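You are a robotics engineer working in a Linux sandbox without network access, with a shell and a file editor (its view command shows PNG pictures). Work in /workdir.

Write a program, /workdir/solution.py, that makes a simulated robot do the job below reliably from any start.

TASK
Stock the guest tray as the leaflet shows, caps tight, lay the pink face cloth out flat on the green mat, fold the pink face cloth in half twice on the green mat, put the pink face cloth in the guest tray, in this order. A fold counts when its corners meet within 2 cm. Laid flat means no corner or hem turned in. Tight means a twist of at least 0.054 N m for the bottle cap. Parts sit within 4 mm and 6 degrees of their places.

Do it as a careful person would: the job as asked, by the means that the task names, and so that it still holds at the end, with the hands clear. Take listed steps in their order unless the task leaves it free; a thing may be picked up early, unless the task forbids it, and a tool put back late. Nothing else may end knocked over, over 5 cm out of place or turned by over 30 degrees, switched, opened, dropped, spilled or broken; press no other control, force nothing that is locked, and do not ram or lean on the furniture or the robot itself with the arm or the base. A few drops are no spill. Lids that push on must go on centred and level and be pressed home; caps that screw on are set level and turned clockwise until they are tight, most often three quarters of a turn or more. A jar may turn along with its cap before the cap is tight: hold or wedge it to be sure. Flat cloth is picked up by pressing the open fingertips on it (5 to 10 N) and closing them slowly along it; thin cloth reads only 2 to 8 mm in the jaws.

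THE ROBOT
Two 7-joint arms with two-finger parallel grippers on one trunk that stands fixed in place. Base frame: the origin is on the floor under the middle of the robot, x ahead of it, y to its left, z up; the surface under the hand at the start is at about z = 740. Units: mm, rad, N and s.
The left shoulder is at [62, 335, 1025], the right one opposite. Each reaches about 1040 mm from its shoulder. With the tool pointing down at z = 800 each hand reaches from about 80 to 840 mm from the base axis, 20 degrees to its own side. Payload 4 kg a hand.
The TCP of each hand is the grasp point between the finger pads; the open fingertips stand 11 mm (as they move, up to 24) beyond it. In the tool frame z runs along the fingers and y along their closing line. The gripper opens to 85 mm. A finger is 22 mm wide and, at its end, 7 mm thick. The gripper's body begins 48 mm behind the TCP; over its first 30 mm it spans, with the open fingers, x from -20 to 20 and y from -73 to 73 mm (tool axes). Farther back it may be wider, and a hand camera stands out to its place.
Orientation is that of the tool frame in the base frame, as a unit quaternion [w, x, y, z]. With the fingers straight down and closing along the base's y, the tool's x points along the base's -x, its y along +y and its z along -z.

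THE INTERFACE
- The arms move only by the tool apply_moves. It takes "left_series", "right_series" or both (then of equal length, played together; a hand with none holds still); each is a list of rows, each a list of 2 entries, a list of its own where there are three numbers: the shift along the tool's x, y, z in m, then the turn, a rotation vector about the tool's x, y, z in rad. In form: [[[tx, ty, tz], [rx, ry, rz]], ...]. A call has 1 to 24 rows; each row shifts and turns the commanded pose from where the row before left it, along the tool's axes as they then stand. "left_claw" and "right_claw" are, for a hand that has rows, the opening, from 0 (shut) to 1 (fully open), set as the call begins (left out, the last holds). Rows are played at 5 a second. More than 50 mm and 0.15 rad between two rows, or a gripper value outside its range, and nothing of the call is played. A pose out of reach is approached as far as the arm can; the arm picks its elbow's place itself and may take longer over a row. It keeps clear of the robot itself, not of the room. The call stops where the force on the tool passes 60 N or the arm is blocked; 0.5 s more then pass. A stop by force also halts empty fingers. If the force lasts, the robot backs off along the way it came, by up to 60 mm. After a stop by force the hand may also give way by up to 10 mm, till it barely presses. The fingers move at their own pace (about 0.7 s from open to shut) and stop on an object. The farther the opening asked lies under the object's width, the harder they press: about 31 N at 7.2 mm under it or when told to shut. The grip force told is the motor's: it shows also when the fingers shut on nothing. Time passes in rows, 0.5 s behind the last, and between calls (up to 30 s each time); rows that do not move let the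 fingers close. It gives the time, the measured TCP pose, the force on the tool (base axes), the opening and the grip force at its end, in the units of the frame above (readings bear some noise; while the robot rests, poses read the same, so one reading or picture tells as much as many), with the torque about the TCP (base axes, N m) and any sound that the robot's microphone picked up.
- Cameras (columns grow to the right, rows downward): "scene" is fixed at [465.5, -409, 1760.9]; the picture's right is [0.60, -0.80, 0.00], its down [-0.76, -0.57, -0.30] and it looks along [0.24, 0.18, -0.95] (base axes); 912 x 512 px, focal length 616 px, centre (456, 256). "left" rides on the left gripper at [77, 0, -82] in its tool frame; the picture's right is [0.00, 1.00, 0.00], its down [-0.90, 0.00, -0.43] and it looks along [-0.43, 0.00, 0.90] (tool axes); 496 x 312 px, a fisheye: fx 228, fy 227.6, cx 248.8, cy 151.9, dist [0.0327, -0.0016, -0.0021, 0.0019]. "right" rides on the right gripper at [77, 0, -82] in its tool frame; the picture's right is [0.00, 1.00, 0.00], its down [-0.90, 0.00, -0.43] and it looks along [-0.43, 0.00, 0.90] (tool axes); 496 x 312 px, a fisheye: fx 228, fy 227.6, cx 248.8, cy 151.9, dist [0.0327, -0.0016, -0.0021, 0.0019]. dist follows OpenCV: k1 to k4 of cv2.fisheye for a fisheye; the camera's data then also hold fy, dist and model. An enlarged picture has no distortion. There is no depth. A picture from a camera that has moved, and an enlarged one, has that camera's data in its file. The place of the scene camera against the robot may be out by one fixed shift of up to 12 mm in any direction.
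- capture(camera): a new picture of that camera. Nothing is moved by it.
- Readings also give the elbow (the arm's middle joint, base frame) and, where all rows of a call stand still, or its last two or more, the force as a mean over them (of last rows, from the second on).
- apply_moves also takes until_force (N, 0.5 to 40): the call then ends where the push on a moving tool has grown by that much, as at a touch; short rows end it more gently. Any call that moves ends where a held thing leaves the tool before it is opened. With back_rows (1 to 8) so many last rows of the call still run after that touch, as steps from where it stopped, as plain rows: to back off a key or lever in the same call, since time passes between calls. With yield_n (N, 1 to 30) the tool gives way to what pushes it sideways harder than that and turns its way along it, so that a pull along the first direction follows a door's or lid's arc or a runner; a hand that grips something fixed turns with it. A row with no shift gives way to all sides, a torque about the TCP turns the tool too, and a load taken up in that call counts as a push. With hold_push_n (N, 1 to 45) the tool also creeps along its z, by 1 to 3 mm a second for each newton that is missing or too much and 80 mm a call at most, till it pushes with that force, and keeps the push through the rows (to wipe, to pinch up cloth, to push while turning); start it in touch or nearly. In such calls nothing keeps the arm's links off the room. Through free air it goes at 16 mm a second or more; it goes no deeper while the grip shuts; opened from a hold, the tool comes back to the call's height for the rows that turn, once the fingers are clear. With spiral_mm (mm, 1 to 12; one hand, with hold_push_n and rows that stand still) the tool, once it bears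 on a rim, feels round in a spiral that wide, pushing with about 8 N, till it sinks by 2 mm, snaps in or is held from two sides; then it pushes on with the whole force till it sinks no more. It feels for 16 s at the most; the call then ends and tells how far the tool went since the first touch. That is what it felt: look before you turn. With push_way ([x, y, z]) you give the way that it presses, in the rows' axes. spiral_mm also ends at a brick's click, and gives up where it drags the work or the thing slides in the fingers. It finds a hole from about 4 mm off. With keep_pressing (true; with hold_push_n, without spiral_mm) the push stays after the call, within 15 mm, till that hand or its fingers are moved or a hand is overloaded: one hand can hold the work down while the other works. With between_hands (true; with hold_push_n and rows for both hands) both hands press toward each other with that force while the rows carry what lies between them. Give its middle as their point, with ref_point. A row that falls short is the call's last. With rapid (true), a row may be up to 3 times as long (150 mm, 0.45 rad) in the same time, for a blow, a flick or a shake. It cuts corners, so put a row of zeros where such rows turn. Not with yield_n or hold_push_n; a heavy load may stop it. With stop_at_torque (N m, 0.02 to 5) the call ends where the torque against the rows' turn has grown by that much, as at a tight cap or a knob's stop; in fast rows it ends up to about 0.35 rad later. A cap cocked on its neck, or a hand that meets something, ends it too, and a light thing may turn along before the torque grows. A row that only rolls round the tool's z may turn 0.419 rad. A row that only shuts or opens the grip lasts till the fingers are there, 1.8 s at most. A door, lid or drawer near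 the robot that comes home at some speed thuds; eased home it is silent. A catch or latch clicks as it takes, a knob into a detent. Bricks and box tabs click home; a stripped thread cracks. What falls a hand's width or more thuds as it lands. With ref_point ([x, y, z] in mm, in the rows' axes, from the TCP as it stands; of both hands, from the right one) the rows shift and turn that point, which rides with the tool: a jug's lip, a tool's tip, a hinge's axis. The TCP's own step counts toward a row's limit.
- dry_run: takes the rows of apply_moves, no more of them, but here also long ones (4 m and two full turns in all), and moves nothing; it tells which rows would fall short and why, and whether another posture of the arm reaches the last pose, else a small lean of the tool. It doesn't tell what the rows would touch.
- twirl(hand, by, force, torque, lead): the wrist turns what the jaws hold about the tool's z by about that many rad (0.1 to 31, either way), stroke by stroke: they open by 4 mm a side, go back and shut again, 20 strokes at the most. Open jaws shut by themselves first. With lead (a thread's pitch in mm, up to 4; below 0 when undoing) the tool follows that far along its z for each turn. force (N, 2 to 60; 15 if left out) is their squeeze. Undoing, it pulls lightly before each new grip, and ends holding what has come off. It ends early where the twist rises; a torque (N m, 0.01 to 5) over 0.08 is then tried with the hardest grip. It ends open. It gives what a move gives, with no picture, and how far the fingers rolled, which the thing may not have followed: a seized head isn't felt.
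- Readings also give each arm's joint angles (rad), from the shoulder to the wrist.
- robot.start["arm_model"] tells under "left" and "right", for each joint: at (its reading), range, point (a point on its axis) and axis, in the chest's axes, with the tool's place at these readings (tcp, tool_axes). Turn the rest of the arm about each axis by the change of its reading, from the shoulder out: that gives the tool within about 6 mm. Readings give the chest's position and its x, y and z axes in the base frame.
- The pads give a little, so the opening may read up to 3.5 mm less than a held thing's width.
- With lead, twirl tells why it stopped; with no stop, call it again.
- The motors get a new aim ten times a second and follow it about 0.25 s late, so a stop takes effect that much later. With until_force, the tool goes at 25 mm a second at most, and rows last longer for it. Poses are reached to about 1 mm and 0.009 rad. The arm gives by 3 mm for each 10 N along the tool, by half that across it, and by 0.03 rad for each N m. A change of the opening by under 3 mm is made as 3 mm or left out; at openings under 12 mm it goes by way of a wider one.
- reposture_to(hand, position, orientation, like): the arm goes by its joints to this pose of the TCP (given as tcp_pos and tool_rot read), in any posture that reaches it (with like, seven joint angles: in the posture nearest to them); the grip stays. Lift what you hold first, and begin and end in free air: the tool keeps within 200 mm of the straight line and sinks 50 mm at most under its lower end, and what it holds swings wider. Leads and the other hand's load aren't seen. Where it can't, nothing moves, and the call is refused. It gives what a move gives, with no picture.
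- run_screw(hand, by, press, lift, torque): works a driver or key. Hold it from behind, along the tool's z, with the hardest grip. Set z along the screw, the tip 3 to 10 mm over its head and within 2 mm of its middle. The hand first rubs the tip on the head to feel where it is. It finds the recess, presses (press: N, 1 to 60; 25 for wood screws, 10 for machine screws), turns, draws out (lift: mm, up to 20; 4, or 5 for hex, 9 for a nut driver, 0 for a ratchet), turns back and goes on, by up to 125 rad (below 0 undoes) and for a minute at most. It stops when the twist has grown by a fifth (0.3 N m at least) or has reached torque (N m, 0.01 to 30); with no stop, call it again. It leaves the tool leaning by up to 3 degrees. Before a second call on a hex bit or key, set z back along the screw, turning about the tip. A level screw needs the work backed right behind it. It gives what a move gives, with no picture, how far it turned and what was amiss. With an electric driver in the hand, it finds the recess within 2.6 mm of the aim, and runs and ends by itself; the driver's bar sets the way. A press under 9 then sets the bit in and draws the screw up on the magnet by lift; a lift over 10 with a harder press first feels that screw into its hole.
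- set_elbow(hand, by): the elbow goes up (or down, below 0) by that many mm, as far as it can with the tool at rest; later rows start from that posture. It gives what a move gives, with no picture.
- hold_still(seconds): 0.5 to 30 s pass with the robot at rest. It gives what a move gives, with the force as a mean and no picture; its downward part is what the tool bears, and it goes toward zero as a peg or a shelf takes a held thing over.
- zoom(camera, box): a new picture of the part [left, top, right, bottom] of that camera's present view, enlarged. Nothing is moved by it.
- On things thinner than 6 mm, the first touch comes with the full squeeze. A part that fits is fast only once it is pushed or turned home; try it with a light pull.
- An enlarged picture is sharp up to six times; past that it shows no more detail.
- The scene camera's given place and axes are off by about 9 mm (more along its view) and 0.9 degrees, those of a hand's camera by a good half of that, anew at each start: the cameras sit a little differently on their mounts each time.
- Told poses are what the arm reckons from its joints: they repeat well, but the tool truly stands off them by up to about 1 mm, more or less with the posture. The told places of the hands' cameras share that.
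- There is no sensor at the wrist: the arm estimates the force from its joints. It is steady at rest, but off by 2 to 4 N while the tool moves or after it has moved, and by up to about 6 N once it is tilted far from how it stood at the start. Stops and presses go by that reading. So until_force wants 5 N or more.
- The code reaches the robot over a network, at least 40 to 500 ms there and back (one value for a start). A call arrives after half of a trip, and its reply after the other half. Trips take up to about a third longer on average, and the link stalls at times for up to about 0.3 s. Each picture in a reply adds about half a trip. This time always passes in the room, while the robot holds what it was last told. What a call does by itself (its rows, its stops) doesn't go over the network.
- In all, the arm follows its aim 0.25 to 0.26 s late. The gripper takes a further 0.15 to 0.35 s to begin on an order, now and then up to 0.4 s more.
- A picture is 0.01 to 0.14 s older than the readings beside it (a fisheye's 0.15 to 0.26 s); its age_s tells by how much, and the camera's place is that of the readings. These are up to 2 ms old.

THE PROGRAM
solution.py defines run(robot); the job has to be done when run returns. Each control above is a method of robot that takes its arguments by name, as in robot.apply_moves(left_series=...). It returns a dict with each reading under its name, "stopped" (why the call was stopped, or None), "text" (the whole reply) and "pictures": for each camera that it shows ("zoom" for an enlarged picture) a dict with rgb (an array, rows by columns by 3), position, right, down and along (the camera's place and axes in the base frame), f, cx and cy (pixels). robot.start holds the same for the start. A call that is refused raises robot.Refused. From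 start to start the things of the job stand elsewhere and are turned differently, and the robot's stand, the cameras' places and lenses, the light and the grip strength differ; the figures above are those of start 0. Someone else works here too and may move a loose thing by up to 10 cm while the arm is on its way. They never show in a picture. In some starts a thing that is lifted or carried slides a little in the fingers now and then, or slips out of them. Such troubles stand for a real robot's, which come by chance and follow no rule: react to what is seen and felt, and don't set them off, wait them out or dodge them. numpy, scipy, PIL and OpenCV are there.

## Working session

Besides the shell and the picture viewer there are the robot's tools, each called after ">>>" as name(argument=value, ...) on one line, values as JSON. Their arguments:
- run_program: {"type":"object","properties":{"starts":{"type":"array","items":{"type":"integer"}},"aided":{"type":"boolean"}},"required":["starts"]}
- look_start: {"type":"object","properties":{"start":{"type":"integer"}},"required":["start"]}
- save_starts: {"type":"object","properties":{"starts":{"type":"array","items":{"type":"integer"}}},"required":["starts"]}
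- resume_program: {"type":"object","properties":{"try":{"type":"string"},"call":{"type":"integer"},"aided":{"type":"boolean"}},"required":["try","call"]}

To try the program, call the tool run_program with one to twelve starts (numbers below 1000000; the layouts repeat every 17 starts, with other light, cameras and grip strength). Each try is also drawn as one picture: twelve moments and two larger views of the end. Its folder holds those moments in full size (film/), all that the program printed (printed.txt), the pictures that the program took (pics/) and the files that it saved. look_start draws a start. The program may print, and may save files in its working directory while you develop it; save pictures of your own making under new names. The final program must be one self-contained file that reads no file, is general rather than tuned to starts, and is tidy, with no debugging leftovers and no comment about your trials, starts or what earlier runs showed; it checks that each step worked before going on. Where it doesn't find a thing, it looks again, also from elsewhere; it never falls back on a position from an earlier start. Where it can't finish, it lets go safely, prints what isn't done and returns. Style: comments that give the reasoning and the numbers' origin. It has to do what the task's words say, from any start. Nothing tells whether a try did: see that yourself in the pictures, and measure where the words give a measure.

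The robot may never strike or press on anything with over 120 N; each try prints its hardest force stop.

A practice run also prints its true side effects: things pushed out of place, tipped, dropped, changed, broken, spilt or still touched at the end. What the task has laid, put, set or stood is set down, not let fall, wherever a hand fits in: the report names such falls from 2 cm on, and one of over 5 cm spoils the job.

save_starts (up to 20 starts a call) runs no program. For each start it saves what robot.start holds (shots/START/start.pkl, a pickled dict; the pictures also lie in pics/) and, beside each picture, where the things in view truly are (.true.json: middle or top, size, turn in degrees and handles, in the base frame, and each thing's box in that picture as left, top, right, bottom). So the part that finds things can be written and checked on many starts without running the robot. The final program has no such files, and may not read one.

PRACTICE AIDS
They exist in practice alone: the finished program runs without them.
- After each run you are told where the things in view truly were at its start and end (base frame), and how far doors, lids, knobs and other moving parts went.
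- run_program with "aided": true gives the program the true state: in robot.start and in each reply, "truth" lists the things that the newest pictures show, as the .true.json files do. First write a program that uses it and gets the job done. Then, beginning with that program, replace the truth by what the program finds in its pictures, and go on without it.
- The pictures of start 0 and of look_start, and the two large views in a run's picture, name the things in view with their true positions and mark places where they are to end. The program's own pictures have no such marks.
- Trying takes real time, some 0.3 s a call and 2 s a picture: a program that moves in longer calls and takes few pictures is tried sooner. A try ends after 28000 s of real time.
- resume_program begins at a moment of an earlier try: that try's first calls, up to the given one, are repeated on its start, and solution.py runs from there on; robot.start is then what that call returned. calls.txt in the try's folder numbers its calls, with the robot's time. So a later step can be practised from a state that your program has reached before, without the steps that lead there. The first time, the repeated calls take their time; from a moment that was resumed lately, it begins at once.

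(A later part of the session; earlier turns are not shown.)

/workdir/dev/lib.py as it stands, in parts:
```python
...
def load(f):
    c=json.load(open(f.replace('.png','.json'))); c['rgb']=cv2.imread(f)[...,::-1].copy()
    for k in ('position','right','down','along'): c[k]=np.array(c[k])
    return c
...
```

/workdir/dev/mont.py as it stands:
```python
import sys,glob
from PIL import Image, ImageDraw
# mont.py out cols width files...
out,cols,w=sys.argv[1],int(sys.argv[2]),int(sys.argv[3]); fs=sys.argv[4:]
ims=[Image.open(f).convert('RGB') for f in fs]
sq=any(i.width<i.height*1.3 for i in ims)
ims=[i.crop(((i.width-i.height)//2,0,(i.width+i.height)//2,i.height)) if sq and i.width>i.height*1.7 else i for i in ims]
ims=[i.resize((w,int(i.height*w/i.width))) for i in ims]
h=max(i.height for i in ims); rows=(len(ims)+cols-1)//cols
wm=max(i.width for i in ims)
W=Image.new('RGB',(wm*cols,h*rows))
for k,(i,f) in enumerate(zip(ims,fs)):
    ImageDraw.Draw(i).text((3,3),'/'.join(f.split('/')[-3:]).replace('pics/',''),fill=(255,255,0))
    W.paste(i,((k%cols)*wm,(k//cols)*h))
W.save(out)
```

```bash
cd /workdir; cat dev/m2b_find.py; ls runs | tail -50; ls shots
```

```text
# ---------------------------------------------------------------- round things

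def tones(rgb, blur):
    """Log brightness and the two chromas as channels, weighted so that their edges count alike."""
    smooth = cv2.GaussianBlur(rgb.astype(np.float32), (0, 0), blur)
    red, blue = chroma(smooth)
    return np.dstack([0.5 * np.log(smooth.mean(2) + 4), 1.5 * red, blue])


def rim_score(plan, radius):
    """For each cell, how clear an edge runs round it at this radius, from 0 to 1."""
    tone = tones(plan.rgb, 0.8 / plan.step)
    gy, gx = np.gradient(tone, plan.step, axis=(0, 1))
    total = np.zeros(tone.shape[:2], np.float32)
    angles = np.arange(0, 360, 15)
    for c, s in way(angles).T:
        across = np.linalg.norm(gx * c + gy * s, axis=2)
        along = np.linalg.norm(gy * c - gx * s, axis=2)
        edge = np.clip((across - along) / 0.05, 0, 1).astype(np.float32) * plan.seen
        shift = np.float32([[1, 0, -c * radius / plan.step], [0, 1, -s * radius / plan.step]])
        total += cv2.warpAffine(edge, shift, total.shape[::-1])
    return total / len(angles)


def fit_circle(view, guess, z, radius, slack=2.5):
    """A level circle's middle, from the edge found along 72 spokes, and the share that agree."""
    spokes = way(np.arange(0, 360, 5)).T
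    middle = np.asarray(guess, float)
    for reach in (slack, 1.5):
        radii = radius + np.arange(-reach - 1, reach + 1.01, 0.1)
        strip = view.sample(at_level(middle + spokes[:, None] * radii[:, None], z))
        tone = tones(cv2.GaussianBlur(strip.astype(np.float32), (0, 0), 2.5, sigmaY=0.5), 0.5)
        slope = np.linalg.norm(np.gradient(tone, 0.1, axis=1), axis=2)[:, 10:-10]
        found = middle + spokes * radii[10:-10][slope.argmax(1)][:, None]
        weight = np.clip(slope.max(1) / 0.08, 0, 1)
        fit = least_squares(lambda c: np.append((np.linalg.norm(found - c[:2], axis=1) - c[2]) * weight,
                                                2 * (c[2] - radius)),
                            [*middle, radius], loss='cauchy', f_scale=0.3)
        middle = fit.x[:2]
    miss = np.abs(np.linalg.norm(found - middle, axis=1) - fit.x[2])
    fit_circle.radius = fit.x[2]  #DEV
    return middle, float(np.mean((miss < 0.6) & (weight > 0.3)))


# ---------------------------------------------------------------- the tray and its parts

# The tray as measured in pictures of it; its x points away from the end with the wells.
TRAY_HALF = np.array([130.0, 93.0])
RIM, BLOCK, FLOOR = TABLE + 20, TABLE + 15, TABLE + 5   # rim's top, wells' top, every bottom
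INSIDE = np.array([34.0, 0.0])                          # middle of the open part, 178 by 172
# The leaflet's plan: orange shampoo in the small end well, blue lotion next, soap in the big one.
# The radii are those halfway down the wells' 1 mm chamfers.
WELLS = {'shampoo': ((-92.0, 59.0), 15.75), 'lotion': ((-92.0, 7.0), 15.75), 'soap': ((-92.0, -53.0), 22.75)}
# Each part: its diameter and height, and the radius of the disc on its top by which it is found
# (a bottle's white seal, the soap's green label).
PARTS = {'shampoo': (30.0, 70.0, 6.7), 'lotion': (30.0, 70.0, 6.7),
         'soap': (44.0, 24.0, 12.7), 'cap': (23.0, 17.0, 10.9)}


class Tray:
    def __init__(self, middle, yaw):
        self.middle, self.yaw = np.asarray(middle, float), float(yaw)

    def at(self, local):
        return self.middle + np.asarray(local, float) @ spin(self.yaw).T

    def local(self, xy):
        return (np.asarray(xy, float) - self.middle) @ spin(self.yaw)

    def well(self, kind):
        return self.at(WELLS[kind][0])

    def corners(self):
        return self.at(TRAY_HALF * [(1, 1), (-1, 1), (-1, -1), (1, -1)])

    def outside(self, xy):
        """The distance beyond the rim; below zero within it."""
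        over = np.abs(self.local(xy)) - TRAY_HALF
        return np.linalg.norm(np.maximum(over, 0), axis=-1) + np.minimum(over.max(-1), 0)


def find_tray(view, around, half=420.0):
    """The tray's outline, good to a few mm but not yet which end is which, and its score."""
    plan = Plan(view, around, half, RIM - 4, 4.0)
    ground = plan.lit & (np.abs(plan.rosy) < 0.13)
    if ground.sum() < 2000:
        return None, 0.0
    # The tray is about 0.4 warmer than the counter, which fills most of any wide picture; the
    # yellow shirt is warmer still. What is hidden counts neither way.
    warm = plan.warm - np.median(plan.warm[ground & (plan.warm > np.percentile(plan.warm[ground], 30))])
    vote = np.where(plan.lit, np.where((warm > 0.15) & (plan.rosy < 0.13) & (plan.rosy > -0.2), 1.0, -1.0), 0.0)
    vote = np.pad(vote.astype(np.float32), 48)
    cells = 4.0 * np.stack(np.meshgrid(*[np.arange(-48, 49)] * 2), -1)
    best = (0.0, None)
    for yaw in range(0, 180, 3):
        beyond = Tray((0, 0), yaw).outside(cells)
        inner, outer = beyond < 0, (beyond >= 0) & (beyond < 24)
        stencil = (inner / inner.sum() - outer / outer.sum()).astype(np.float32) / 2
        score = cv2.matchTemplate(vote, stencil, cv2.TM_CCORR)
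        if score.max() > best[0]:
            best = (float(score.max()), Tray(plan.grid[np.unravel_index(score.argmax(), score.shape)], yaw))
    return best[1], best[0]


def fit_rim(view, tray):
    """Snaps the tray's outline to where its colour ends. Returns it and the share that agree."""
    spots, normals = [], []
    for axis, side in ((0, 1), (0, -1), (1, 1), (1, -1)):
        normal = side * np.eye(2)[axis]
        for t in np.linspace(-0.9, 0.9, 30):
            spots.append((normal + t * np.eye(2)[1 - axis]) * TRAY_HALF)
            normals.append(normal)
    spots, normals = np.array(spots), np.array(normals)
    for reach in (12.0, 4.0):
        out = normals @ spin(tray.yaw).T
        # A side that faces the camera ends at its foot, any other at its top.
        level = np.where(((view.place[:2] - tray.at(spots)) * out).sum(1) > 0, TABLE, RIM - 1)
        steps = np.arange(-reach - 3, reach + 3.01, 0.25)
        line = tray.at(spots)[:, None] + out[:, None] * steps[:, None]
        strip = view.sample(at_level(line, level[:, None])).astype(np.float32)
        red, blue = chroma(cv2.GaussianBlur(strip, (0, 0), 4, sigmaY=0.6))
        drop = -np.gradient(red - blue, 0.25, axis=1)[:, 12:-12]
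        found = line[np.arange(len(line)), 12 + drop.argmax(1)]
        weight = np.clip(drop.max(1) / 0.05, 0, 1)
        fit = least_squares(lambda t: ((Tray(t[:2], t[2]).local(found) - spots) * normals).sum(1) * weight,
                            [*tray.middle, tray.yaw], loss='cauchy', f_scale=1.0)
        tray = Tray(fit.x[:2], fit.x[2])
    return tray, float(np.mean((np.abs(fit.fun) < 2.5) & (weight > 0.5)))


def find_circle(view, guess, z, radius, within):
    """The clearest circle of this size near the guess, or None."""
    plan = Plan(view, guess, radius + within + 3, z, 0.5)
    score = rim_score(plan, radius) * (np.linalg.norm(plan.grid - guess, axis=2) <= within)
    if score.max() < 0.5:
        return None
    best = ndimage.gaussian_filter(score, 1.5)
    middle, agree = fit_circle(view, plan.grid[np.unravel_index(best.argmax(), best.shape)], z, radius)
    return middle if agree > 0.5 else None


def find_well(view, guess, radius, within):
    """A well's middle, or None. Both edges of the chamfer are fitted: one alone misleads by 0.7 mm."""
    rough = find_circle(view, guess, BLOCK, radius, within)
    if rough is None:
        return None
    plan = Plan(view, rough, radius + 5, BLOCK, 0.125)
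    slope = np.linalg.norm(np.gradient(np.log(plan.grey + 4), plan.step), axis=0)
    edge = np.log(ndimage.gaussian_filter(slope, 0.7) + 0.03)
    edge -= ndimage.gaussian_filter(edge, 0.5 / plan.step)      # thin lines count, shadows do not
    spokes = way(np.arange(0, 360, 5)).T
    shifts = np.stack(np.meshgrid(*[np.arange(-2.4, 2.41, 0.12)] * 2), -1).reshape(-1, 2)
    scores = []
    for r in radius + np.arange(-0.45, 1.0, 0.15):      # wells differ in their play
        rings = np.vstack([rough + spokes * (r + 0.5), view.lifted(rough + spokes * (r - 0.5), BLOCK - 1, BLOCK)])
        scores.append(plan.value(edge, rings + shifts[:, None]).sum(1))
    find_well.r = radius - 0.45 + 0.15 * np.max(scores, 1).argmax()  #DEV
    return rough + shifts[np.max(scores, 0).argmax()]


def find_parts(view, kind, around, half, z=None):
    """Where parts of this kind stand upright, the clearest first."""
    _, height, radius = PARTS[kind]
    z = FLOOR + height if z is None else z
    plan = Plan(view, around, half, z, 0.5 if half < 60 else 0.8)
    score = ndimage.gaussian_filter(rim_score(plan, radius), 0.6 / plan.step)
    peaks = (score == ndimage.maximum_filter(score, int(radius / plan.step))) & (score > 0.6)
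    spokes = way(np.arange(0, 360, 10)).T
    found = []
    for guess in plan.grid[peaks][np.argsort(-score[peaks])][:40]:
        (red, blue, grey), (red_out, blue_out, grey_out) = (
            [plan.value(channel, guess + r * spokes) for channel in (plan.red, plan.blue, plan.grey)]
            for r in (0.75 * radius, radius + 3))
        red, blue, grey = np.median(red), np.median(blue), np.median(grey)
        plain = abs(red) < 0.2 and abs(blue) < 0.27
        if kind == 'lotion':
            fits = plain and np.mean((red_out < red - 0.2) & (blue_out > blue + 0.12)) > 0.35
        elif kind == 'shampoo':
            fits = plain and np.mean((red_out > red + 0.35) & (blue_out < blue - 0.75)) > 0.35
        elif kind == 'soap':
            fits = np.mean((red_out > red + 0.12) & (blue_out > blue + 0.1) & (grey_out > 1.3 * grey)) > 0.7
        else:
            bottle = (blue_out > blue + 0.12) | (red_out > red + 0.45)
            fits = (plain and grey < np.median(plan.grey[plan.seen]) and red - blue < 0.22
                    and (z > RIM + 20 or bottle.mean() < 0.3))
        if fits:
            middle, agree = fit_circle(view, guess, z, radius)
            if agree > 0.6 and all(dist(middle, other) > 2 * radius for other in found):
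                found.append(middle)
    return found


def find_label(sightings, kind):
    """The heading of a standing bottle's label, or None. It is 140 degrees wide and 22 to 46 up.

    sightings are views from all round, each with the bottle's place as that view shows it.
    """
    around = np.arange(360.0)
    steps, counts = np.zeros(360), np.zeros(360)
    for view, xy in sightings:
        wall = np.array([at_level(xy + PARTS['lotion'][0] / 2 * way(around).T, TABLE + z) for z in range(25, 45)])
        # White stands out in the colour that the bottle lacks; the upper quartile skips the print.
        white = np.log(np.percentile(view.sample(wall)[..., 0 if kind == 'lotion' else 2], 75, axis=0) + 4)
        facing = np.abs(wrap(around - heading(view.place[:2] - xy))) < 50
        steps += facing * (np.roll(white, -3) - np.roll(white, 3))
        counts += facing
    steps = ndimage.gaussian_filter1d(steps / np.maximum(counts, 1), 2.0, mode='wrap')
    score = np.roll(steps, 70) - np.roll(steps, -70)
    if score.max() < 0.35:
        return None
    # Each edge is placed by itself; their mean is free of any error in the label's width.
    near = score.argmax() + np.arange(-14, 15)
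    edges = [np.maximum(sign * steps[(near - sign * 70) % 360], 0) ** 3 for sign in (1, -1)]
    return float(np.mean([near @ edge / edge.sum() for edge in edges if edge.max() > 0.15 ** 3]) % 360)


def border(points, facing, spread):
    """The straight side of a patch that faces about this way, as (normal, offset)."""
    sides = []
    for angle in np.arange(facing - spread, facing + spread + 0.1, 0.5):
        reach = points @ way(angle)
        offset = np.percentile(reach, 99.8)
        sides.append((np.sum(reach > offset - 8), angle, offset))
    _, angle, offset = max(sides)
    return way(angle), offset
002_start13
003_start13
004_start13
005_start10
005_start13
006_start10
007_start10
008_start10
009_start10
010_start10
011_start10
012_start10
013_start10
014_start10
015_start10
016_start10
017_start10
018_start10
019_start10
020_start0
020_start11
020_start22
021_start0
021_start11
021_start22
022_start22
023_start22
024_start100
024_start101
024_start102
024_start103
024_start104
024_start105
024_start106
024_start107
024_start109
024_start111
024_start112
024_start113
025_start100
025_start102
025_start103
025_start104
025_start113
0
1
10
11
12
13
14
15
16
2
3
4
5
6
7
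8
9
```

View /workdir/start0/pics/000_scene.png

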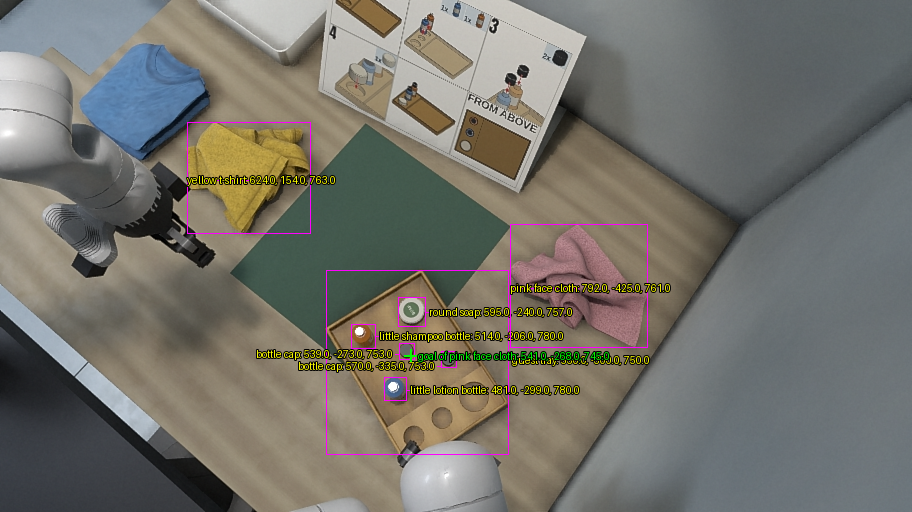

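```bash
cd /workdir; ls runs/025_start100 | head -20; python3 dev/mont.py /tmp/a.png 3 600 $(ls runs/025_start10[023]/v*mat.png runs/025_start113/v*mat.png runs/025_start100/v*counter.png); cat runs/025_start100/log.txt | cut -c1-200 | head -60; python3 - <<'E'
import json
t=json.load(open('/workdir/shots/10/pics/000_scene.true.json'))['things']
for x in t: print({k:v for k,v in x.items() if k!='box'})
E
```

```text
calls.txt
film
film.png
log.txt
pics
printed.txt
solution.py
trace.txt
v001_counter.png
v002_counter.png
v003_mat.png
fix [11.0, -94.0, -39.0, -1.0, -1.0, -1.0] 18 0.14
tray [481.9, -469.1] 98.66 0.81 [([482.0, -468.0, 750.0], 98.0)]
bed [17.8, 10.3] [640.8, -218.8]
  ! 38.90 ['right hand out of reach, approached as far as the arm can: row 1']
tray [481.7, -467.5] 98.43 0.76 [([482.0, -468.0, 750.0], 98.0)]
{'shampoo': [[80.0, 44.0]], 'lotion': [[-16.0, 44.0]], 'soap': [[77.0, -40.0]], 'cap': [[-20.0, -50.0], [27.0, -1.0]]}
tray [481.5, -467.7] 98.46 0.73 [([482.0, -468.0, 750.0], 98.0)]
{'shampoo': [[80.0, 44.0]], 'lotion': [[-16.0, 44.0]], 'soap': [[77.0, -40.0]], 'cap': [[-20.0, -50.0], [27.0, -1.0]]}
 sight lotion [-1.3, 0.0]
  ! 66.90 ["stopped in row 10 (right hand): the force on the tool changed by as much as was asked; the commanded pose now lies on the row's line, as far along as the tool got"]
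 lowered [0.1, -0.2, -0.1, 0.1, 0.0, -0.2]
 sight lotion [-0.7, 0.9]
tray [481.2, -466.3] 98.71 0.76 [([482.0, -468.0, 750.0], 98.0)]
{'shampoo': [[79.0, 43.0]], 'soap': [[75.0, -41.0]], 'cap': [[-21.0, -50.0], [26.0, -1.0]]}
 sight shampoo [-1.5, 3.0]
 lowered [0.3, -0.1, 0.3, 0.2, 0.0, -0.1]
 sight shampoo [-0.9, -0.7]
tray [481.2, -466.0] 98.61 0.73 [([482.0, -468.0, 750.0], 98.0)]
{'soap': [[75.0, -41.0]], 'cap': [[-21.0, -50.0], [26.0, -1.0]]}
 sight lotion [-0.9, -0.7]
 sight cap [1.2, -0.2]
  ! 127.20 ["stopped in row 10 (right hand): the force on the tool changed by as much as was asked; the commanded pose now lies on the row's line, as far along as the tool got"]
 lowered [0.5, 0.2, -0.5, -0.3, -0.1, -0.0]
 inspect 4 [0.2, 1.0, 823.5] 8.30 [(98.0, 780.0, 0), (98.0, 818.0, 0)]
 inspect 4 [1.1, -0.8, 821.2] 6.59 [(96.0, 780.0, 0), (-178.0, 816.0, 0)]
 inspect 4 [0.1, 0.1, 818.9] 358.71 [(88.0, 780.0, 0), (-92.0, 814.0, 0)]
 inspect 4 [0.3, 0.2, 818.8] 93.02 [(-179.0, 780.0, 0), (0.0, 814.0, 0)]
 inspect 4 [0.1, 0.3, 819.0] 7.82 [(97.0, 780.0, 0), (-83.0, 814.0, 0)]
tray [481.5, -464.9] 98.62 0.71 [([483.0, -467.0, 750.0], 99.0)]
{'soap': [[75.0, -41.0]], 'cap': [[25.0, -1.0]]}
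 sight shampoo [-0.5, -1.0]
 sight cap [-0.0, 1.0]
  ! 306.50 ["stopped in row 10 (right hand): the force on the tool changed by as much as was asked; the commanded pose now lies on the row's line, as far along as the tool got"]
 lowered [0.5, -0.1, 0.2, -0.1, 0.2, -0.1]
 inspect 4 [0.4, -0.7, 823.4] 8.52 [(99.0, 780.0, 0), (99.0, 818.0, 0)]
 inspect 4 [1.4, -0.7, 821.3] 6.12 [(96.0, 780.0, 0), (-178.0, 816.0, 0)]
 inspect 4 [0.3, 0.6, 818.9] 356.98 [(86.0, 780.0, 0), (-94.0, 814.0, 0)]
 inspect 4 [0.1, 0.1, 819.0] 88.49 [(177.0, 780.0, 0), (-3.0, 814.0, 0)]
 inspect 4 [0.3, 0.2, 819.1] 9.05 [(99.0, 780.0, 0), (-81.0, 814.0, 0)]
tray [483.1, -466.6] 98.46 0.75 [([484.0, -467.0, 750.0], 99.0)]
{'soap': [[77.0, -40.0]]}
 sight soap [0.9, 1.4]
 lowered [0.3, -0.4, 0.6, -0.1, -0.0, 0.2]
 sight soap [-1.0, -0.1]
tray [483.0, -467.1] 98.63 0.81 [([484.0, -467.0, 750.0], 99.0)]
{'cap': [[-106.0, 99.0]]}
slide [0.0, -60.0] 0.00
tray [483.7, -526.4] 99.37 0.78 [([485.0, -527.0, 750.0], 99.0)]
{}
{'name': 'guest tray', 'centre': [485.0, -407.0, 750.0], 'size': [260.0, 186.0, 20.0], 'yaw': 104.0, 'tilt': 0, 'foot_top_z': [740.0, 760.0]}
{'name': 'little shampoo bottle', 'centre': [420.0, -338.0, 780.0], 'size': [30.0, 30.0, 70.0], 'yaw': 104.0, 'tilt': 0, 'foot_top_z': [745.0, 815.0]}
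{'name': 'little lotion bottle', 'centre': [444.0, -434.0, 780.0], 'size': [30.0, 30.0, 70.0], 'yaw': 104.0, 'tilt': 0, 'foot_top_z': [745.0, 815.0]}
{'name': 'round soap', 'centre': [505.0, -321.0, 757.0], 'size': [44.0, 44.0, 24.0], 'yaw': 104.0, 'tilt': 0, 'foot_top_z': [745.0, 769.0]}
{'name': 'bottle cap', 'centre': [478.0, -380.0, 753.0], 'size': [23.0, 23.0, 17.0], 'yaw': 104.0, 'tilt': 0, 'foot_top_z': [745.0, 762.0]}
{'name': 'bottle cap', 'centre': [538.0, -414.0, 753.0], 'size': [23.0, 23.0, 17.0], 'yaw': 104.0, 'tilt': 0, 'foot_top_z': [745.0, 762.0]}
{'name': 'pink face cloth', 'centre': [806.0, -405.0, 762.0], 'corners': [[891.0, -489.0, 770.0], [881.0, -325.0, 744.0], [737.0, -326.0, 754.0], [825.0, -544.0, 743.0]], 'top_z': 799.0, 'own_corners': [[806.0, -327.0, 746.0], [753.0, -410.0, 743.0], [825.0, -544.0, 743.0], [881.0, -325.0, 744.0]], 'lies_open': 0.33}
{'name': 'green mat', 'top': [640.0, -115.0, 740.0], 'size': [330.0, 360.0], 'yaw': -90.0}
{'name': 'guest tray inside', 'top': [476.0, -374.0, 745.0], 'size': [178.0, 172.0], 'yaw': 104.0}
{'name': 'yellow t-shirt', 'centre': [624.0, 155.0, 763.0], 'corners': [[729.0, 148.0, 742.0], [583.0, 268.0, 745.0], [526.0, 78.0, 754.0], [680.0, 55.0, 763.0]], 'top_z': 800.0, 'own_corners': [[535.0, 135.0, 742.0], [605.0, 76.0, 755.0], [679.0, 67.0, 751.0], [589.0, 256.0, 741.0]], 'lies_open': 0.24, 'neck': [731.0, 122.0, 754.0]}
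```

```bash
cd /workdir; ls runs/025_start100/pics | head -14; python3 dev/mont.py /tmp/a.png 3 600 $(ls runs/025_start100/pics/*right.png | head -5) runs/025_start100/v003_mat.png
```

```text
000_left.json
000_left.png
000_right.json
000_right.png
000_scene.json
000_scene.png
002_right.json
002_right.png
007_zoom.json
007_zoom.png
011_zoom.json
011_zoom.png
015_zoom.json
015_zoom.png
```

View /tmp/a.png

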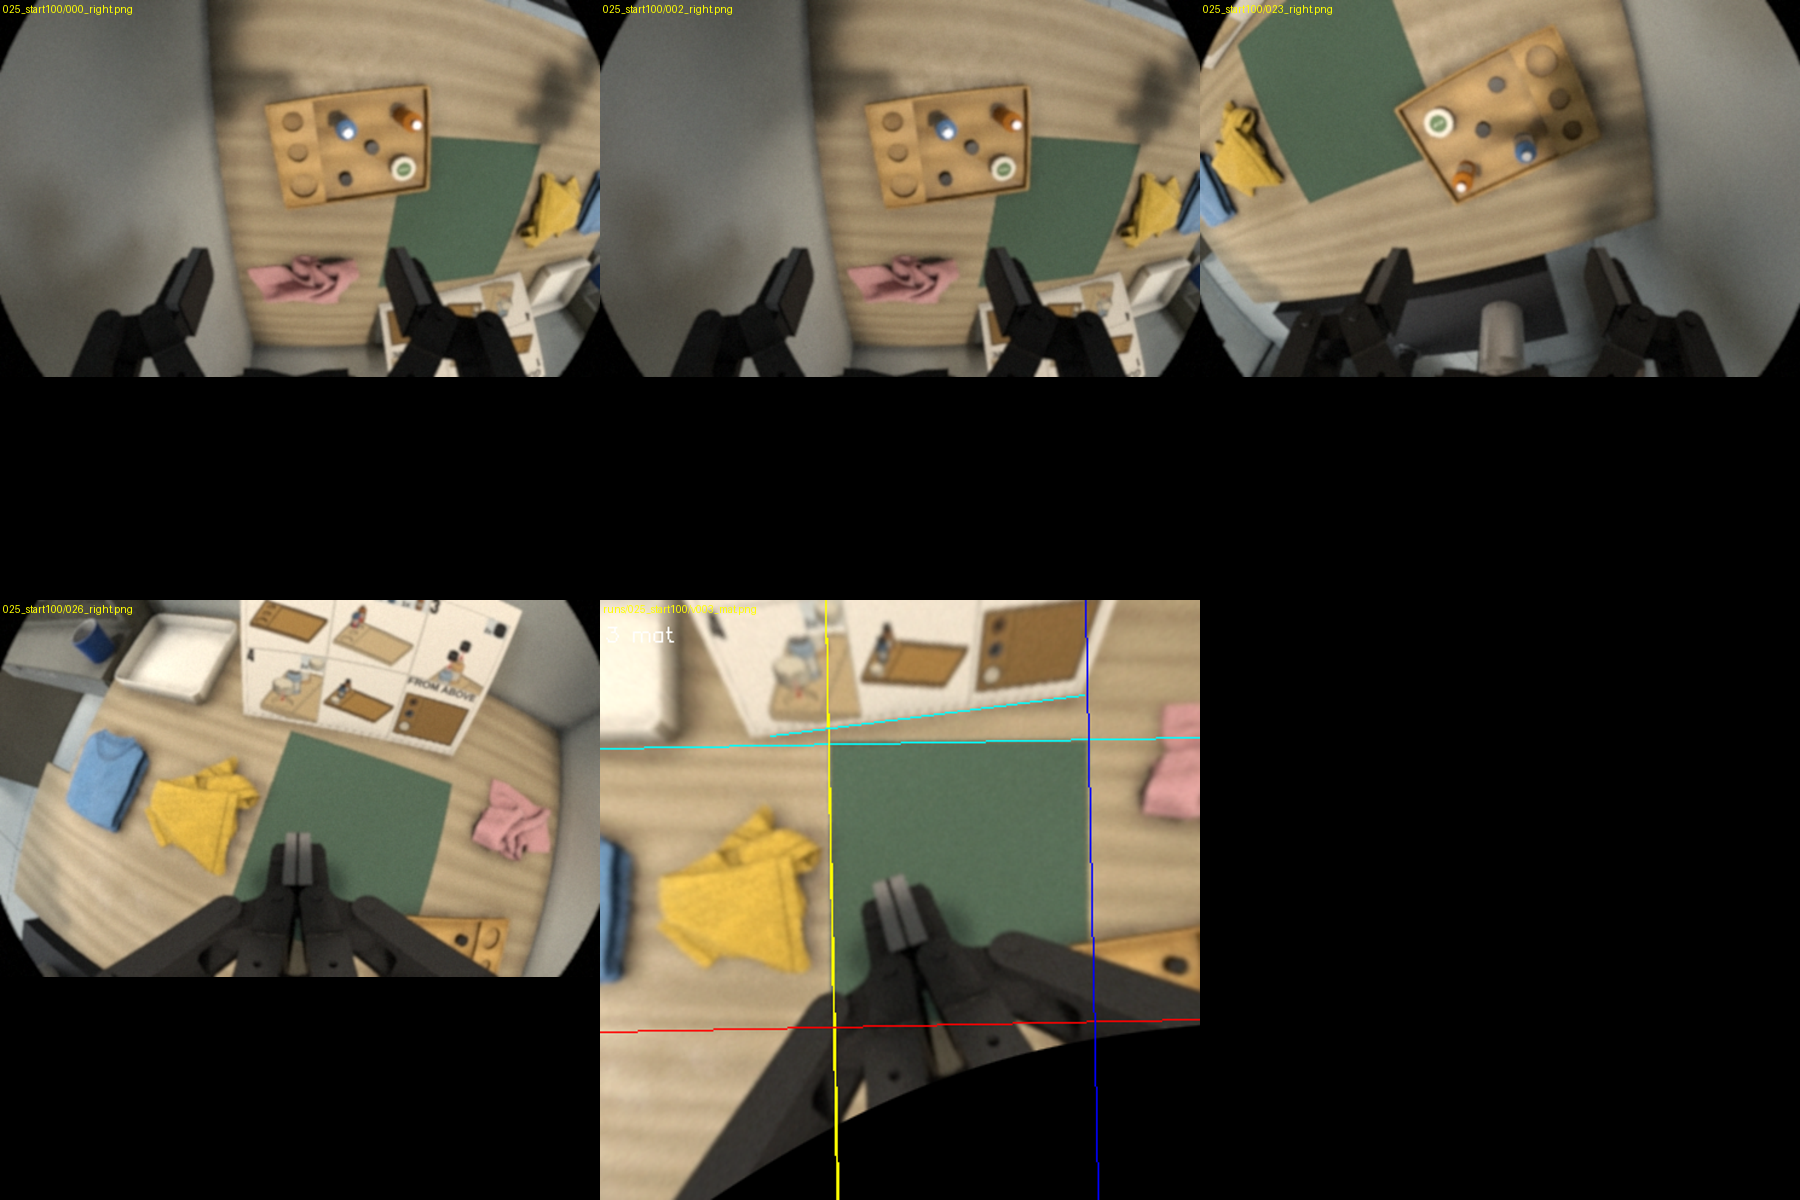

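```bash
cd /workdir; for r in 013 014 015 016 017 018 019; do echo "=== $r"; sed -n '/^def run/,$p' runs/${r}_start10/solution.py | cut -c1-220; grep -E "cloth|true" runs/${r}_start10/log.txt | cut -c1-170 | sed -e 's/\.0\b//g' | tail -5; done
```

```text
=== 013
def run(robot):
    a=Arms(robot); e=Eyes(a)
    a.stay(HANDS,1)
    d=220
    L=lambda x,z,k=0: leaned('left',pose((x,-115+d/2),z,-90,15*way(-90)+k*way(0)))
    R=lambda x,z,k=0: leaned('right',pose((x,-115-d/2),z,90,15*way(90)+k*way(0)))
    log(hand_gap(L(520,1030),R(520,1030)),a.now['right_joint angles'],a.now['right_elbow'])
    a.call('set_elbow',hand='right',by=150)
    log(a.now['right_joint angles'],a.now['right_elbow'])
    a.glide({'left':L(520,1040,10),'right':R(520,1040,10)},120)
    a.stay(HANDS,4)
    peek(robot,(600,-115,900))
    a.glide({'left':[L(500,1005,10),L(600,880,10)],'right':[R(500,1005,10),R(600,880,10)]},120)
    peek(robot,(640,-115,800))
    a.glide({'left':[L(730,770,20),L(760,752,20)],'right':[R(730,770,20),R(760,752,20)]},120)
    peek(robot)
    a.stay(HANDS,3,opening=30)
    peek(robot)
    a.glide({h:shifted(a.aim[h],(0,0),60) for h in HANDS},100)
    a.go('left',pose((400,250),950,-20))
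    o=see(a,e,'right',(630,-115),'flat',height=450)
cloth  [[523, -251, 1038], [528, 20, 1039], [501, 23, 787], [519, -250, 790]] 1052.00 0.12
cloth  [[603, -251, 878], [608, 20, 879], [486, 22, 743], [494, -255, 743]] 892.00 0.47
cloth  [[763, -252, 751], [767, 21, 752], [510, 25, 743], [511, -253, 743]] 764.00 0.95
cloth  [[779, -253, 743], [776, 25, 743], [510, 25, 743], [511, -253, 743]] 754.00 0.99
  true [[783, -252, 743], [783, 24, 743], [510, 25, 743], [511, -253, 743]] 747.00 1.00
=== 014
def run(robot):
    a=Arms(robot); e=Eyes(a)
    a.stay(HANDS,1)
    c=peek(robot)[:,:2]
    # near corners to far corners, closing across the hem
    w=30; ins=10; side=16
    pl=edge_pose('left',c[2]+(ins,-side),-90,w,15); pr=edge_pose('right',c[3]+(ins,side),90,w,15)
    log('gap',hand_gap(pl,pr))
    a.glide({'left':shifted(pl,z=120),'right':shifted(pr,z=120)},opening=w); elbows(a)
    pinch(a,{'left':pl,'right':pr},w)
    log('w',a.width('left'),a.width('right'))
    peek(robot)
    s={h:a.aim[h].copy() for h in HANDS}
    span=c[1][0]-c[2][0]-2*ins
    def at(h,k,z): 
        p=shifted(s[h],(k*span,0)); p[2]=z; return leaned(h,p)
    a.glide({h:[at(h,.03,770),at(h,.2,820),at(h,.5,850)] for h in HANDS},120)
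    peek(robot)
    a.glide({h:[at(h,.8,810),at(h,.96,770),at(h,1,756)] for h in HANDS},120)
    peek(robot)
    a.stay(HANDS,3,opening=30)
    peek(robot)
    a.glide({h:shifted(a.aim[h],(0,0),60) for h in HANDS},100)
    a.go('left',pose((400,250),950,-20))
    o=see(a,e,'right',(700,-115),'fold',half=180,height=400)
cloth  [[774, -255, 743], [778, 23, 743], [520, 20, 742], [513, -248, 743]] 754.00 0.98
cloth  [[773, -256, 743], [778, 22, 743], [641, 19, 838], [640, -248, 838]] 852.00 0.60
cloth  [[785, -255, 743], [782, 21, 743], [776, 20, 758], [767, -247, 753]] 764.00 0.49
cloth  [[782, -256, 743], [778, 21, 744], [777, 22, 753], [787, -249, 775]] 775.00 0.50
  true [[782, -256, 743], [781, 21, 744], [781, 21, 754], [802, -250, 760]] 760.00 0.51
=== 015
def run(robot):
    a=Arms(robot); e=Eyes(a)
    a.stay(HANDS,1)
    # nudge the top layer toward the fold
    p=pose((690,-232),790,0,(10,0))
    a.go('right',[shifted(p,z=80),p],opening=0)
    a.go('right',shifted(p,z=-32),60)
    a.stay(['right'],4,hold_push_n=3)
    peek(robot)
    a.go('right',shifted(a.aim['right'],(-20,0)),30,hold_push_n=3)
    peek(robot)
    a.go('right',shifted(a.aim['right'],z=100),100)
    c=peek(robot)[:,:2]
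    # second fold: left end to right end; right hand far, left hand near
    w=36; ins=13
    far=np.array([c[1][0]-18,c[1][1]-ins]); near=np.array([c[1][0]-118,c[1][1]-ins])
    pr=edge_pose('right',far,0,w,5); pl=edge_pose('left',near,0,w,38)
    log('gap',hand_gap(pl,pr),reachable('left',pl),reachable('right',pr))
    a.go('right',shifted(pr,z=100),opening=w); elbows(a)
    a.go('left',[shifted(pl,(-60,60),130),shifted(pl,z=100)],opening=w)
    pinch(a,{'left':pl,'right':pr},w)
    log('w',a.width('left'),a.width('right'))
    peek(robot)
    s={h:a.aim[h].copy() for h in HANDS}
    span=c[1][1]-c[0][1]-ins-30
    def at(h,k,z): 
        p=shifted(s[h],(0,-k*span)); p[2]=z; return leaned(h,p)
    log('gaps',[round(hand_gap(at('left',k,800),at('right',k,800))) for k in (0,.5,1)])
    a.glide({h:[at(h,.03,770),at(h,.2,820),at(h,.5,850)] for h in HANDS},120)
    peek(robot)
    a.glide({h:[at(h,.8,820),at(h,.96,785),at(h,1,770)] for h in HANDS},120)
    peek(robot)
    a.stay(HANDS,3,opening=30)
    a.glide({h:shifted(a.aim[h],(0,0),60) for h in HANDS},100)
    a.go('left',pose((400,250),950,-20))
    o=see(a,e,'right',(700,-180),'fold',half=130,height=300)
cloth  [[767, -263, 743], [784, 16, 744], [784, 16, 754], [783, -259, 761]] 761.00 0.52
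cloth  [[780, -246, 743], [782, 27, 744], [782, 2, 759], [795, -241, 760]] 762.00 0.49
cloth  [[780, -246, 743], [743, 20, 743], [781, -49, 828], [795, -241, 760]] 830.00 0.44
cloth  [[780, -246, 743], [732, 10, 743], [781, -73, 829], [795, -241, 760]] 831.00 0.42
  true [[780, -246, 743], [776, 32, 743], [781, -107, 758], [795, -241, 760]] 785.00 0.47
=== 016
def run(robot):
    a=Arms(robot); e=Eyes(a)
    a.stay(HANDS,1)
    c=peek(robot)[:,:2]
    h='right'; w=36
    p=hem_pose(h,np.array([c[1][0]-66,c[1][1]+3]),way(-90),0,w,3,8,10)
    a.go(h,shifted(p,z=100),opening=w); elbows(a)
    pinch(a,{h:p},w)
    log('w',a.width(h))
    e.close_up(h,p,90,TABLE)
    s=a.aim[h].copy()
    span=c[1][1]-c[0][1]-15-33
    def at(k,z): 
        p=shifted(s,(0,-k*span)); p[2]=z; p[5]=np.interp(k,[0,1],[s[5],25]); return leaned(h,p)
    a.go(h,[at(.03,770),at(.2,820)],120)
    peek(robot); e.close_up(h,a.aim[h],120,780)
    a.go(h,[at(.5,850)],120)
    peek(robot)
    a.go(h,[at(.8,820),at(.96,790),at(1,775)],120)
    peek(robot)
    a.stay([h],3,opening=30)
    a.go(h,shifted(a.aim[h],(0,-20),60),100)
    peek(robot)
    o=see(a,e,'right',(700,-180),'fold',half=130,height=300)
  true [[781, -249, 743], [770, -9, 819], [782, -20, 829], [801, -243, 760]] 830.00 0.42
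cloth  [[781, -249, 743], [779, -87, 855], [785, -96, 865], [801, -243, 760]] 872.00 0.30
cloth  [[781, -249, 743], [779, -205, 794], [786, -217, 796], [801, -243, 759]] 804.00 0.26
cloth  [[781, -249, 743], [786, -242, 765], [788, -258, 755], [802, -243, 757]] 779.00 0.27
  true [[781, -249, 743], [786, -242, 765], [788, -258, 755], [802, -243, 757]] 779.00 0.27
=== 017
def run(robot):
    a=Arms(robot); e=Eyes(a)
    byfold='pictures' not in robot.start or 'zoom' not in robot.start['pictures']
    a.stay(HANDS,1)
    c=peek(robot)[:,:2]
    h='right'; w=55
    if byfold: n=way(-90); edge=np.array([722,-110.])
    else: n=way(90); edge=np.array([735,-261.])
    p=hem_pose(h,edge,n,0,w,3,14,10)
    a.go(h,shifted(p,z=100),opening=w); elbows(a)
    pinch(a,{h:p},w)
    log('byfold',byfold,'w',a.width(h))
    e.close_up(h,p,90,TABLE)
    s=a.aim[h].copy()
    a.go(h,[shifted(s,n*10,40),shifted(s,n*70,150),shifted(s,n*70,190)],120)
    peek(robot,(720,-180,850))
    # lay with the held side leading, toward the robot
    yaw=90 if byfold else -90
    at=lambda x,z: leaned(h,pose((x,-120),z,yaw,(12,0)))
    a.go(h,[at(650,930)],120); elbows(a)
    a.go(h,[at(650,885),at(600,820)],100)
    peek(robot,(600,-120,780))
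    a.go(h,[at(540,765),at(520,755)],100)
    peek(robot,(600,-120,750))
    a.stay([h],3,opening=50)
    a.go(h,shifted(a.aim[h],(-5,0),60),100)
    peek(robot,(600,-120,750))
    o=see(a,e,'right',(580,-120),'carry',half=130,height=300)
cloth  [[777, -169, 927], [772, -162, 970], [772, -180, 977], [791, -190, 949]] 977.00 0.13
cloth  [[591, -144, 808], [602, -155, 851], [585, -149, 859], [570, -156, 830]] 859.00 0.18
cloth  [[512, -143, 745], [520, -155, 788], [506, -149, 796], [491, -156, 765]] 796.00 0.24
cloth  [[509, -141, 743], [507, -159, 774], [486, -150, 767], [490, -161, 757]] 784.00 0.26
  true [[509, -141, 743], [507, -159, 774], [486, -150, 767], [490, -161, 757]] 784.00 0.26
=== 018
def run(robot):
    a=Arms(robot); e=Eyes(a)
    byfold='pictures' not in robot.start or 'zoom' not in robot.start['pictures']
    a.stay(HANDS,1)
    c=peek(robot)[:,:2]
    h='right'; w=55
    if byfold: n=way(-90); edge=np.array([722,-110.])
    else: n=way(90); edge=np.array([735,-261.])
    p=hem_pose(h,edge,n,0,w,3,14,10)
    a.go(h,shifted(p,z=100),opening=w); elbows(a)
    pinch(a,{h:p},w)
    log('byfold',byfold,'w',a.width(h))
    e.close_up(h,p,90,TABLE)
    s=a.aim[h].copy()
    a.go(h,[shifted(s,n*10,40),shifted(s,n*70,150),shifted(s,n*70,190)],120)
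    peek(robot,(720,-180,850))
    # lay with the held side leading, toward the robot
    yaw=90 if byfold else -90
    at=lambda x,z: leaned(h,pose((x,-120),z,yaw,(12,0)))
    a.go(h,[at(650,930)],120); elbows(a)
    a.go(h,[at(650,885),at(600,820)],100)
    peek(robot,(600,-120,780))
    a.go(h,[at(540,765),at(520,755)],100)
    peek(robot,(600,-120,750))
    a.stay([h],3,opening=50)
    a.go(h,shifted(a.aim[h],(-5,0),60),100)
    peek(robot,(600,-120,750))
    o=see(a,e,'right',(580,-120),'carry',half=130,height=300)
cloth  [[778, -167, 928], [773, -160, 971], [777, -180, 975], [793, -185, 949]] 975.00 0.14
cloth  [[595, -147, 809], [610, -155, 853], [586, -156, 857], [580, -167, 832]] 857.00 0.17
cloth  [[517, -146, 745], [526, -156, 790], [507, -156, 795], [499, -165, 768]] 795.00 0.23
cloth  [[511, -147, 743], [507, -163, 775], [486, -157, 766], [494, -169, 758]] 786.00 0.26
  true [[511, -147, 743], [507, -163, 775], [486, -157, 766], [494, -169, 758]] 786.00 0.26
=== 019
def run(robot):
    a=Arms(robot); e=Eyes(a)
    byfold=True
    a.stay(HANDS,1)
    c=peek(robot)[:,:2]
    h='right'; w=55
    if byfold: n=way(-90); edge=np.array([722,-110.])
    else: n=way(90); edge=np.array([735,-261.])
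    p=hem_pose(h,edge,n,0,w,3,14,10)
    a.go(h,shifted(p,z=100),opening=w); elbows(a)
    pinch(a,{h:p},w)
    log('byfold',byfold,'w',a.width(h))
    e.close_up(h,p,90,TABLE)
    s=a.aim[h].copy()
    a.go(h,[shifted(s,n*10,40),shifted(s,n*70,150),shifted(s,n*70,190)],120)
    peek(robot,(720,-180,850))
    # lay with the held side leading, toward the robot
    yaw=90 if byfold else -90
    at=lambda x,z: leaned(h,pose((x,-120),z,yaw,(12,0)))
    a.go(h,[at(650,930)],120); elbows(a)
    a.go(h,[at(650,885),at(600,820)],100)
    peek(robot,(600,-120,780))
    a.go(h,[at(540,765),at(520,755)],100)
    peek(robot,(600,-120,750))
    a.stay([h],3,opening=50)
    a.go(h,shifted(a.aim[h],(-5,0),60),100)
    peek(robot,(600,-120,750))
    o=see(a,e,'right',(580,-120),'carry',half=130,height=300)
cloth  [[781, -206, 824], [790, -245, 860], [789, -235, 836], [794, -230, 832]] 961.00 0.11
cloth  [[627, -94, 742], [641, -76, 755], [651, -81, 745], [643, -76, 743]] 855.00 0.12
cloth  [[612, -86, 743], [612, -72, 766], [628, -76, 754], [624, -67, 751]] 793.00 0.22
cloth  [[617, -87, 743], [616, -71, 765], [633, -76, 754], [629, -67, 751]] 775.00 0.27
  true [[617, -87, 743], [616, -71, 765], [633, -76, 754], [629, -67, 751]] 775.00 0.27
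```

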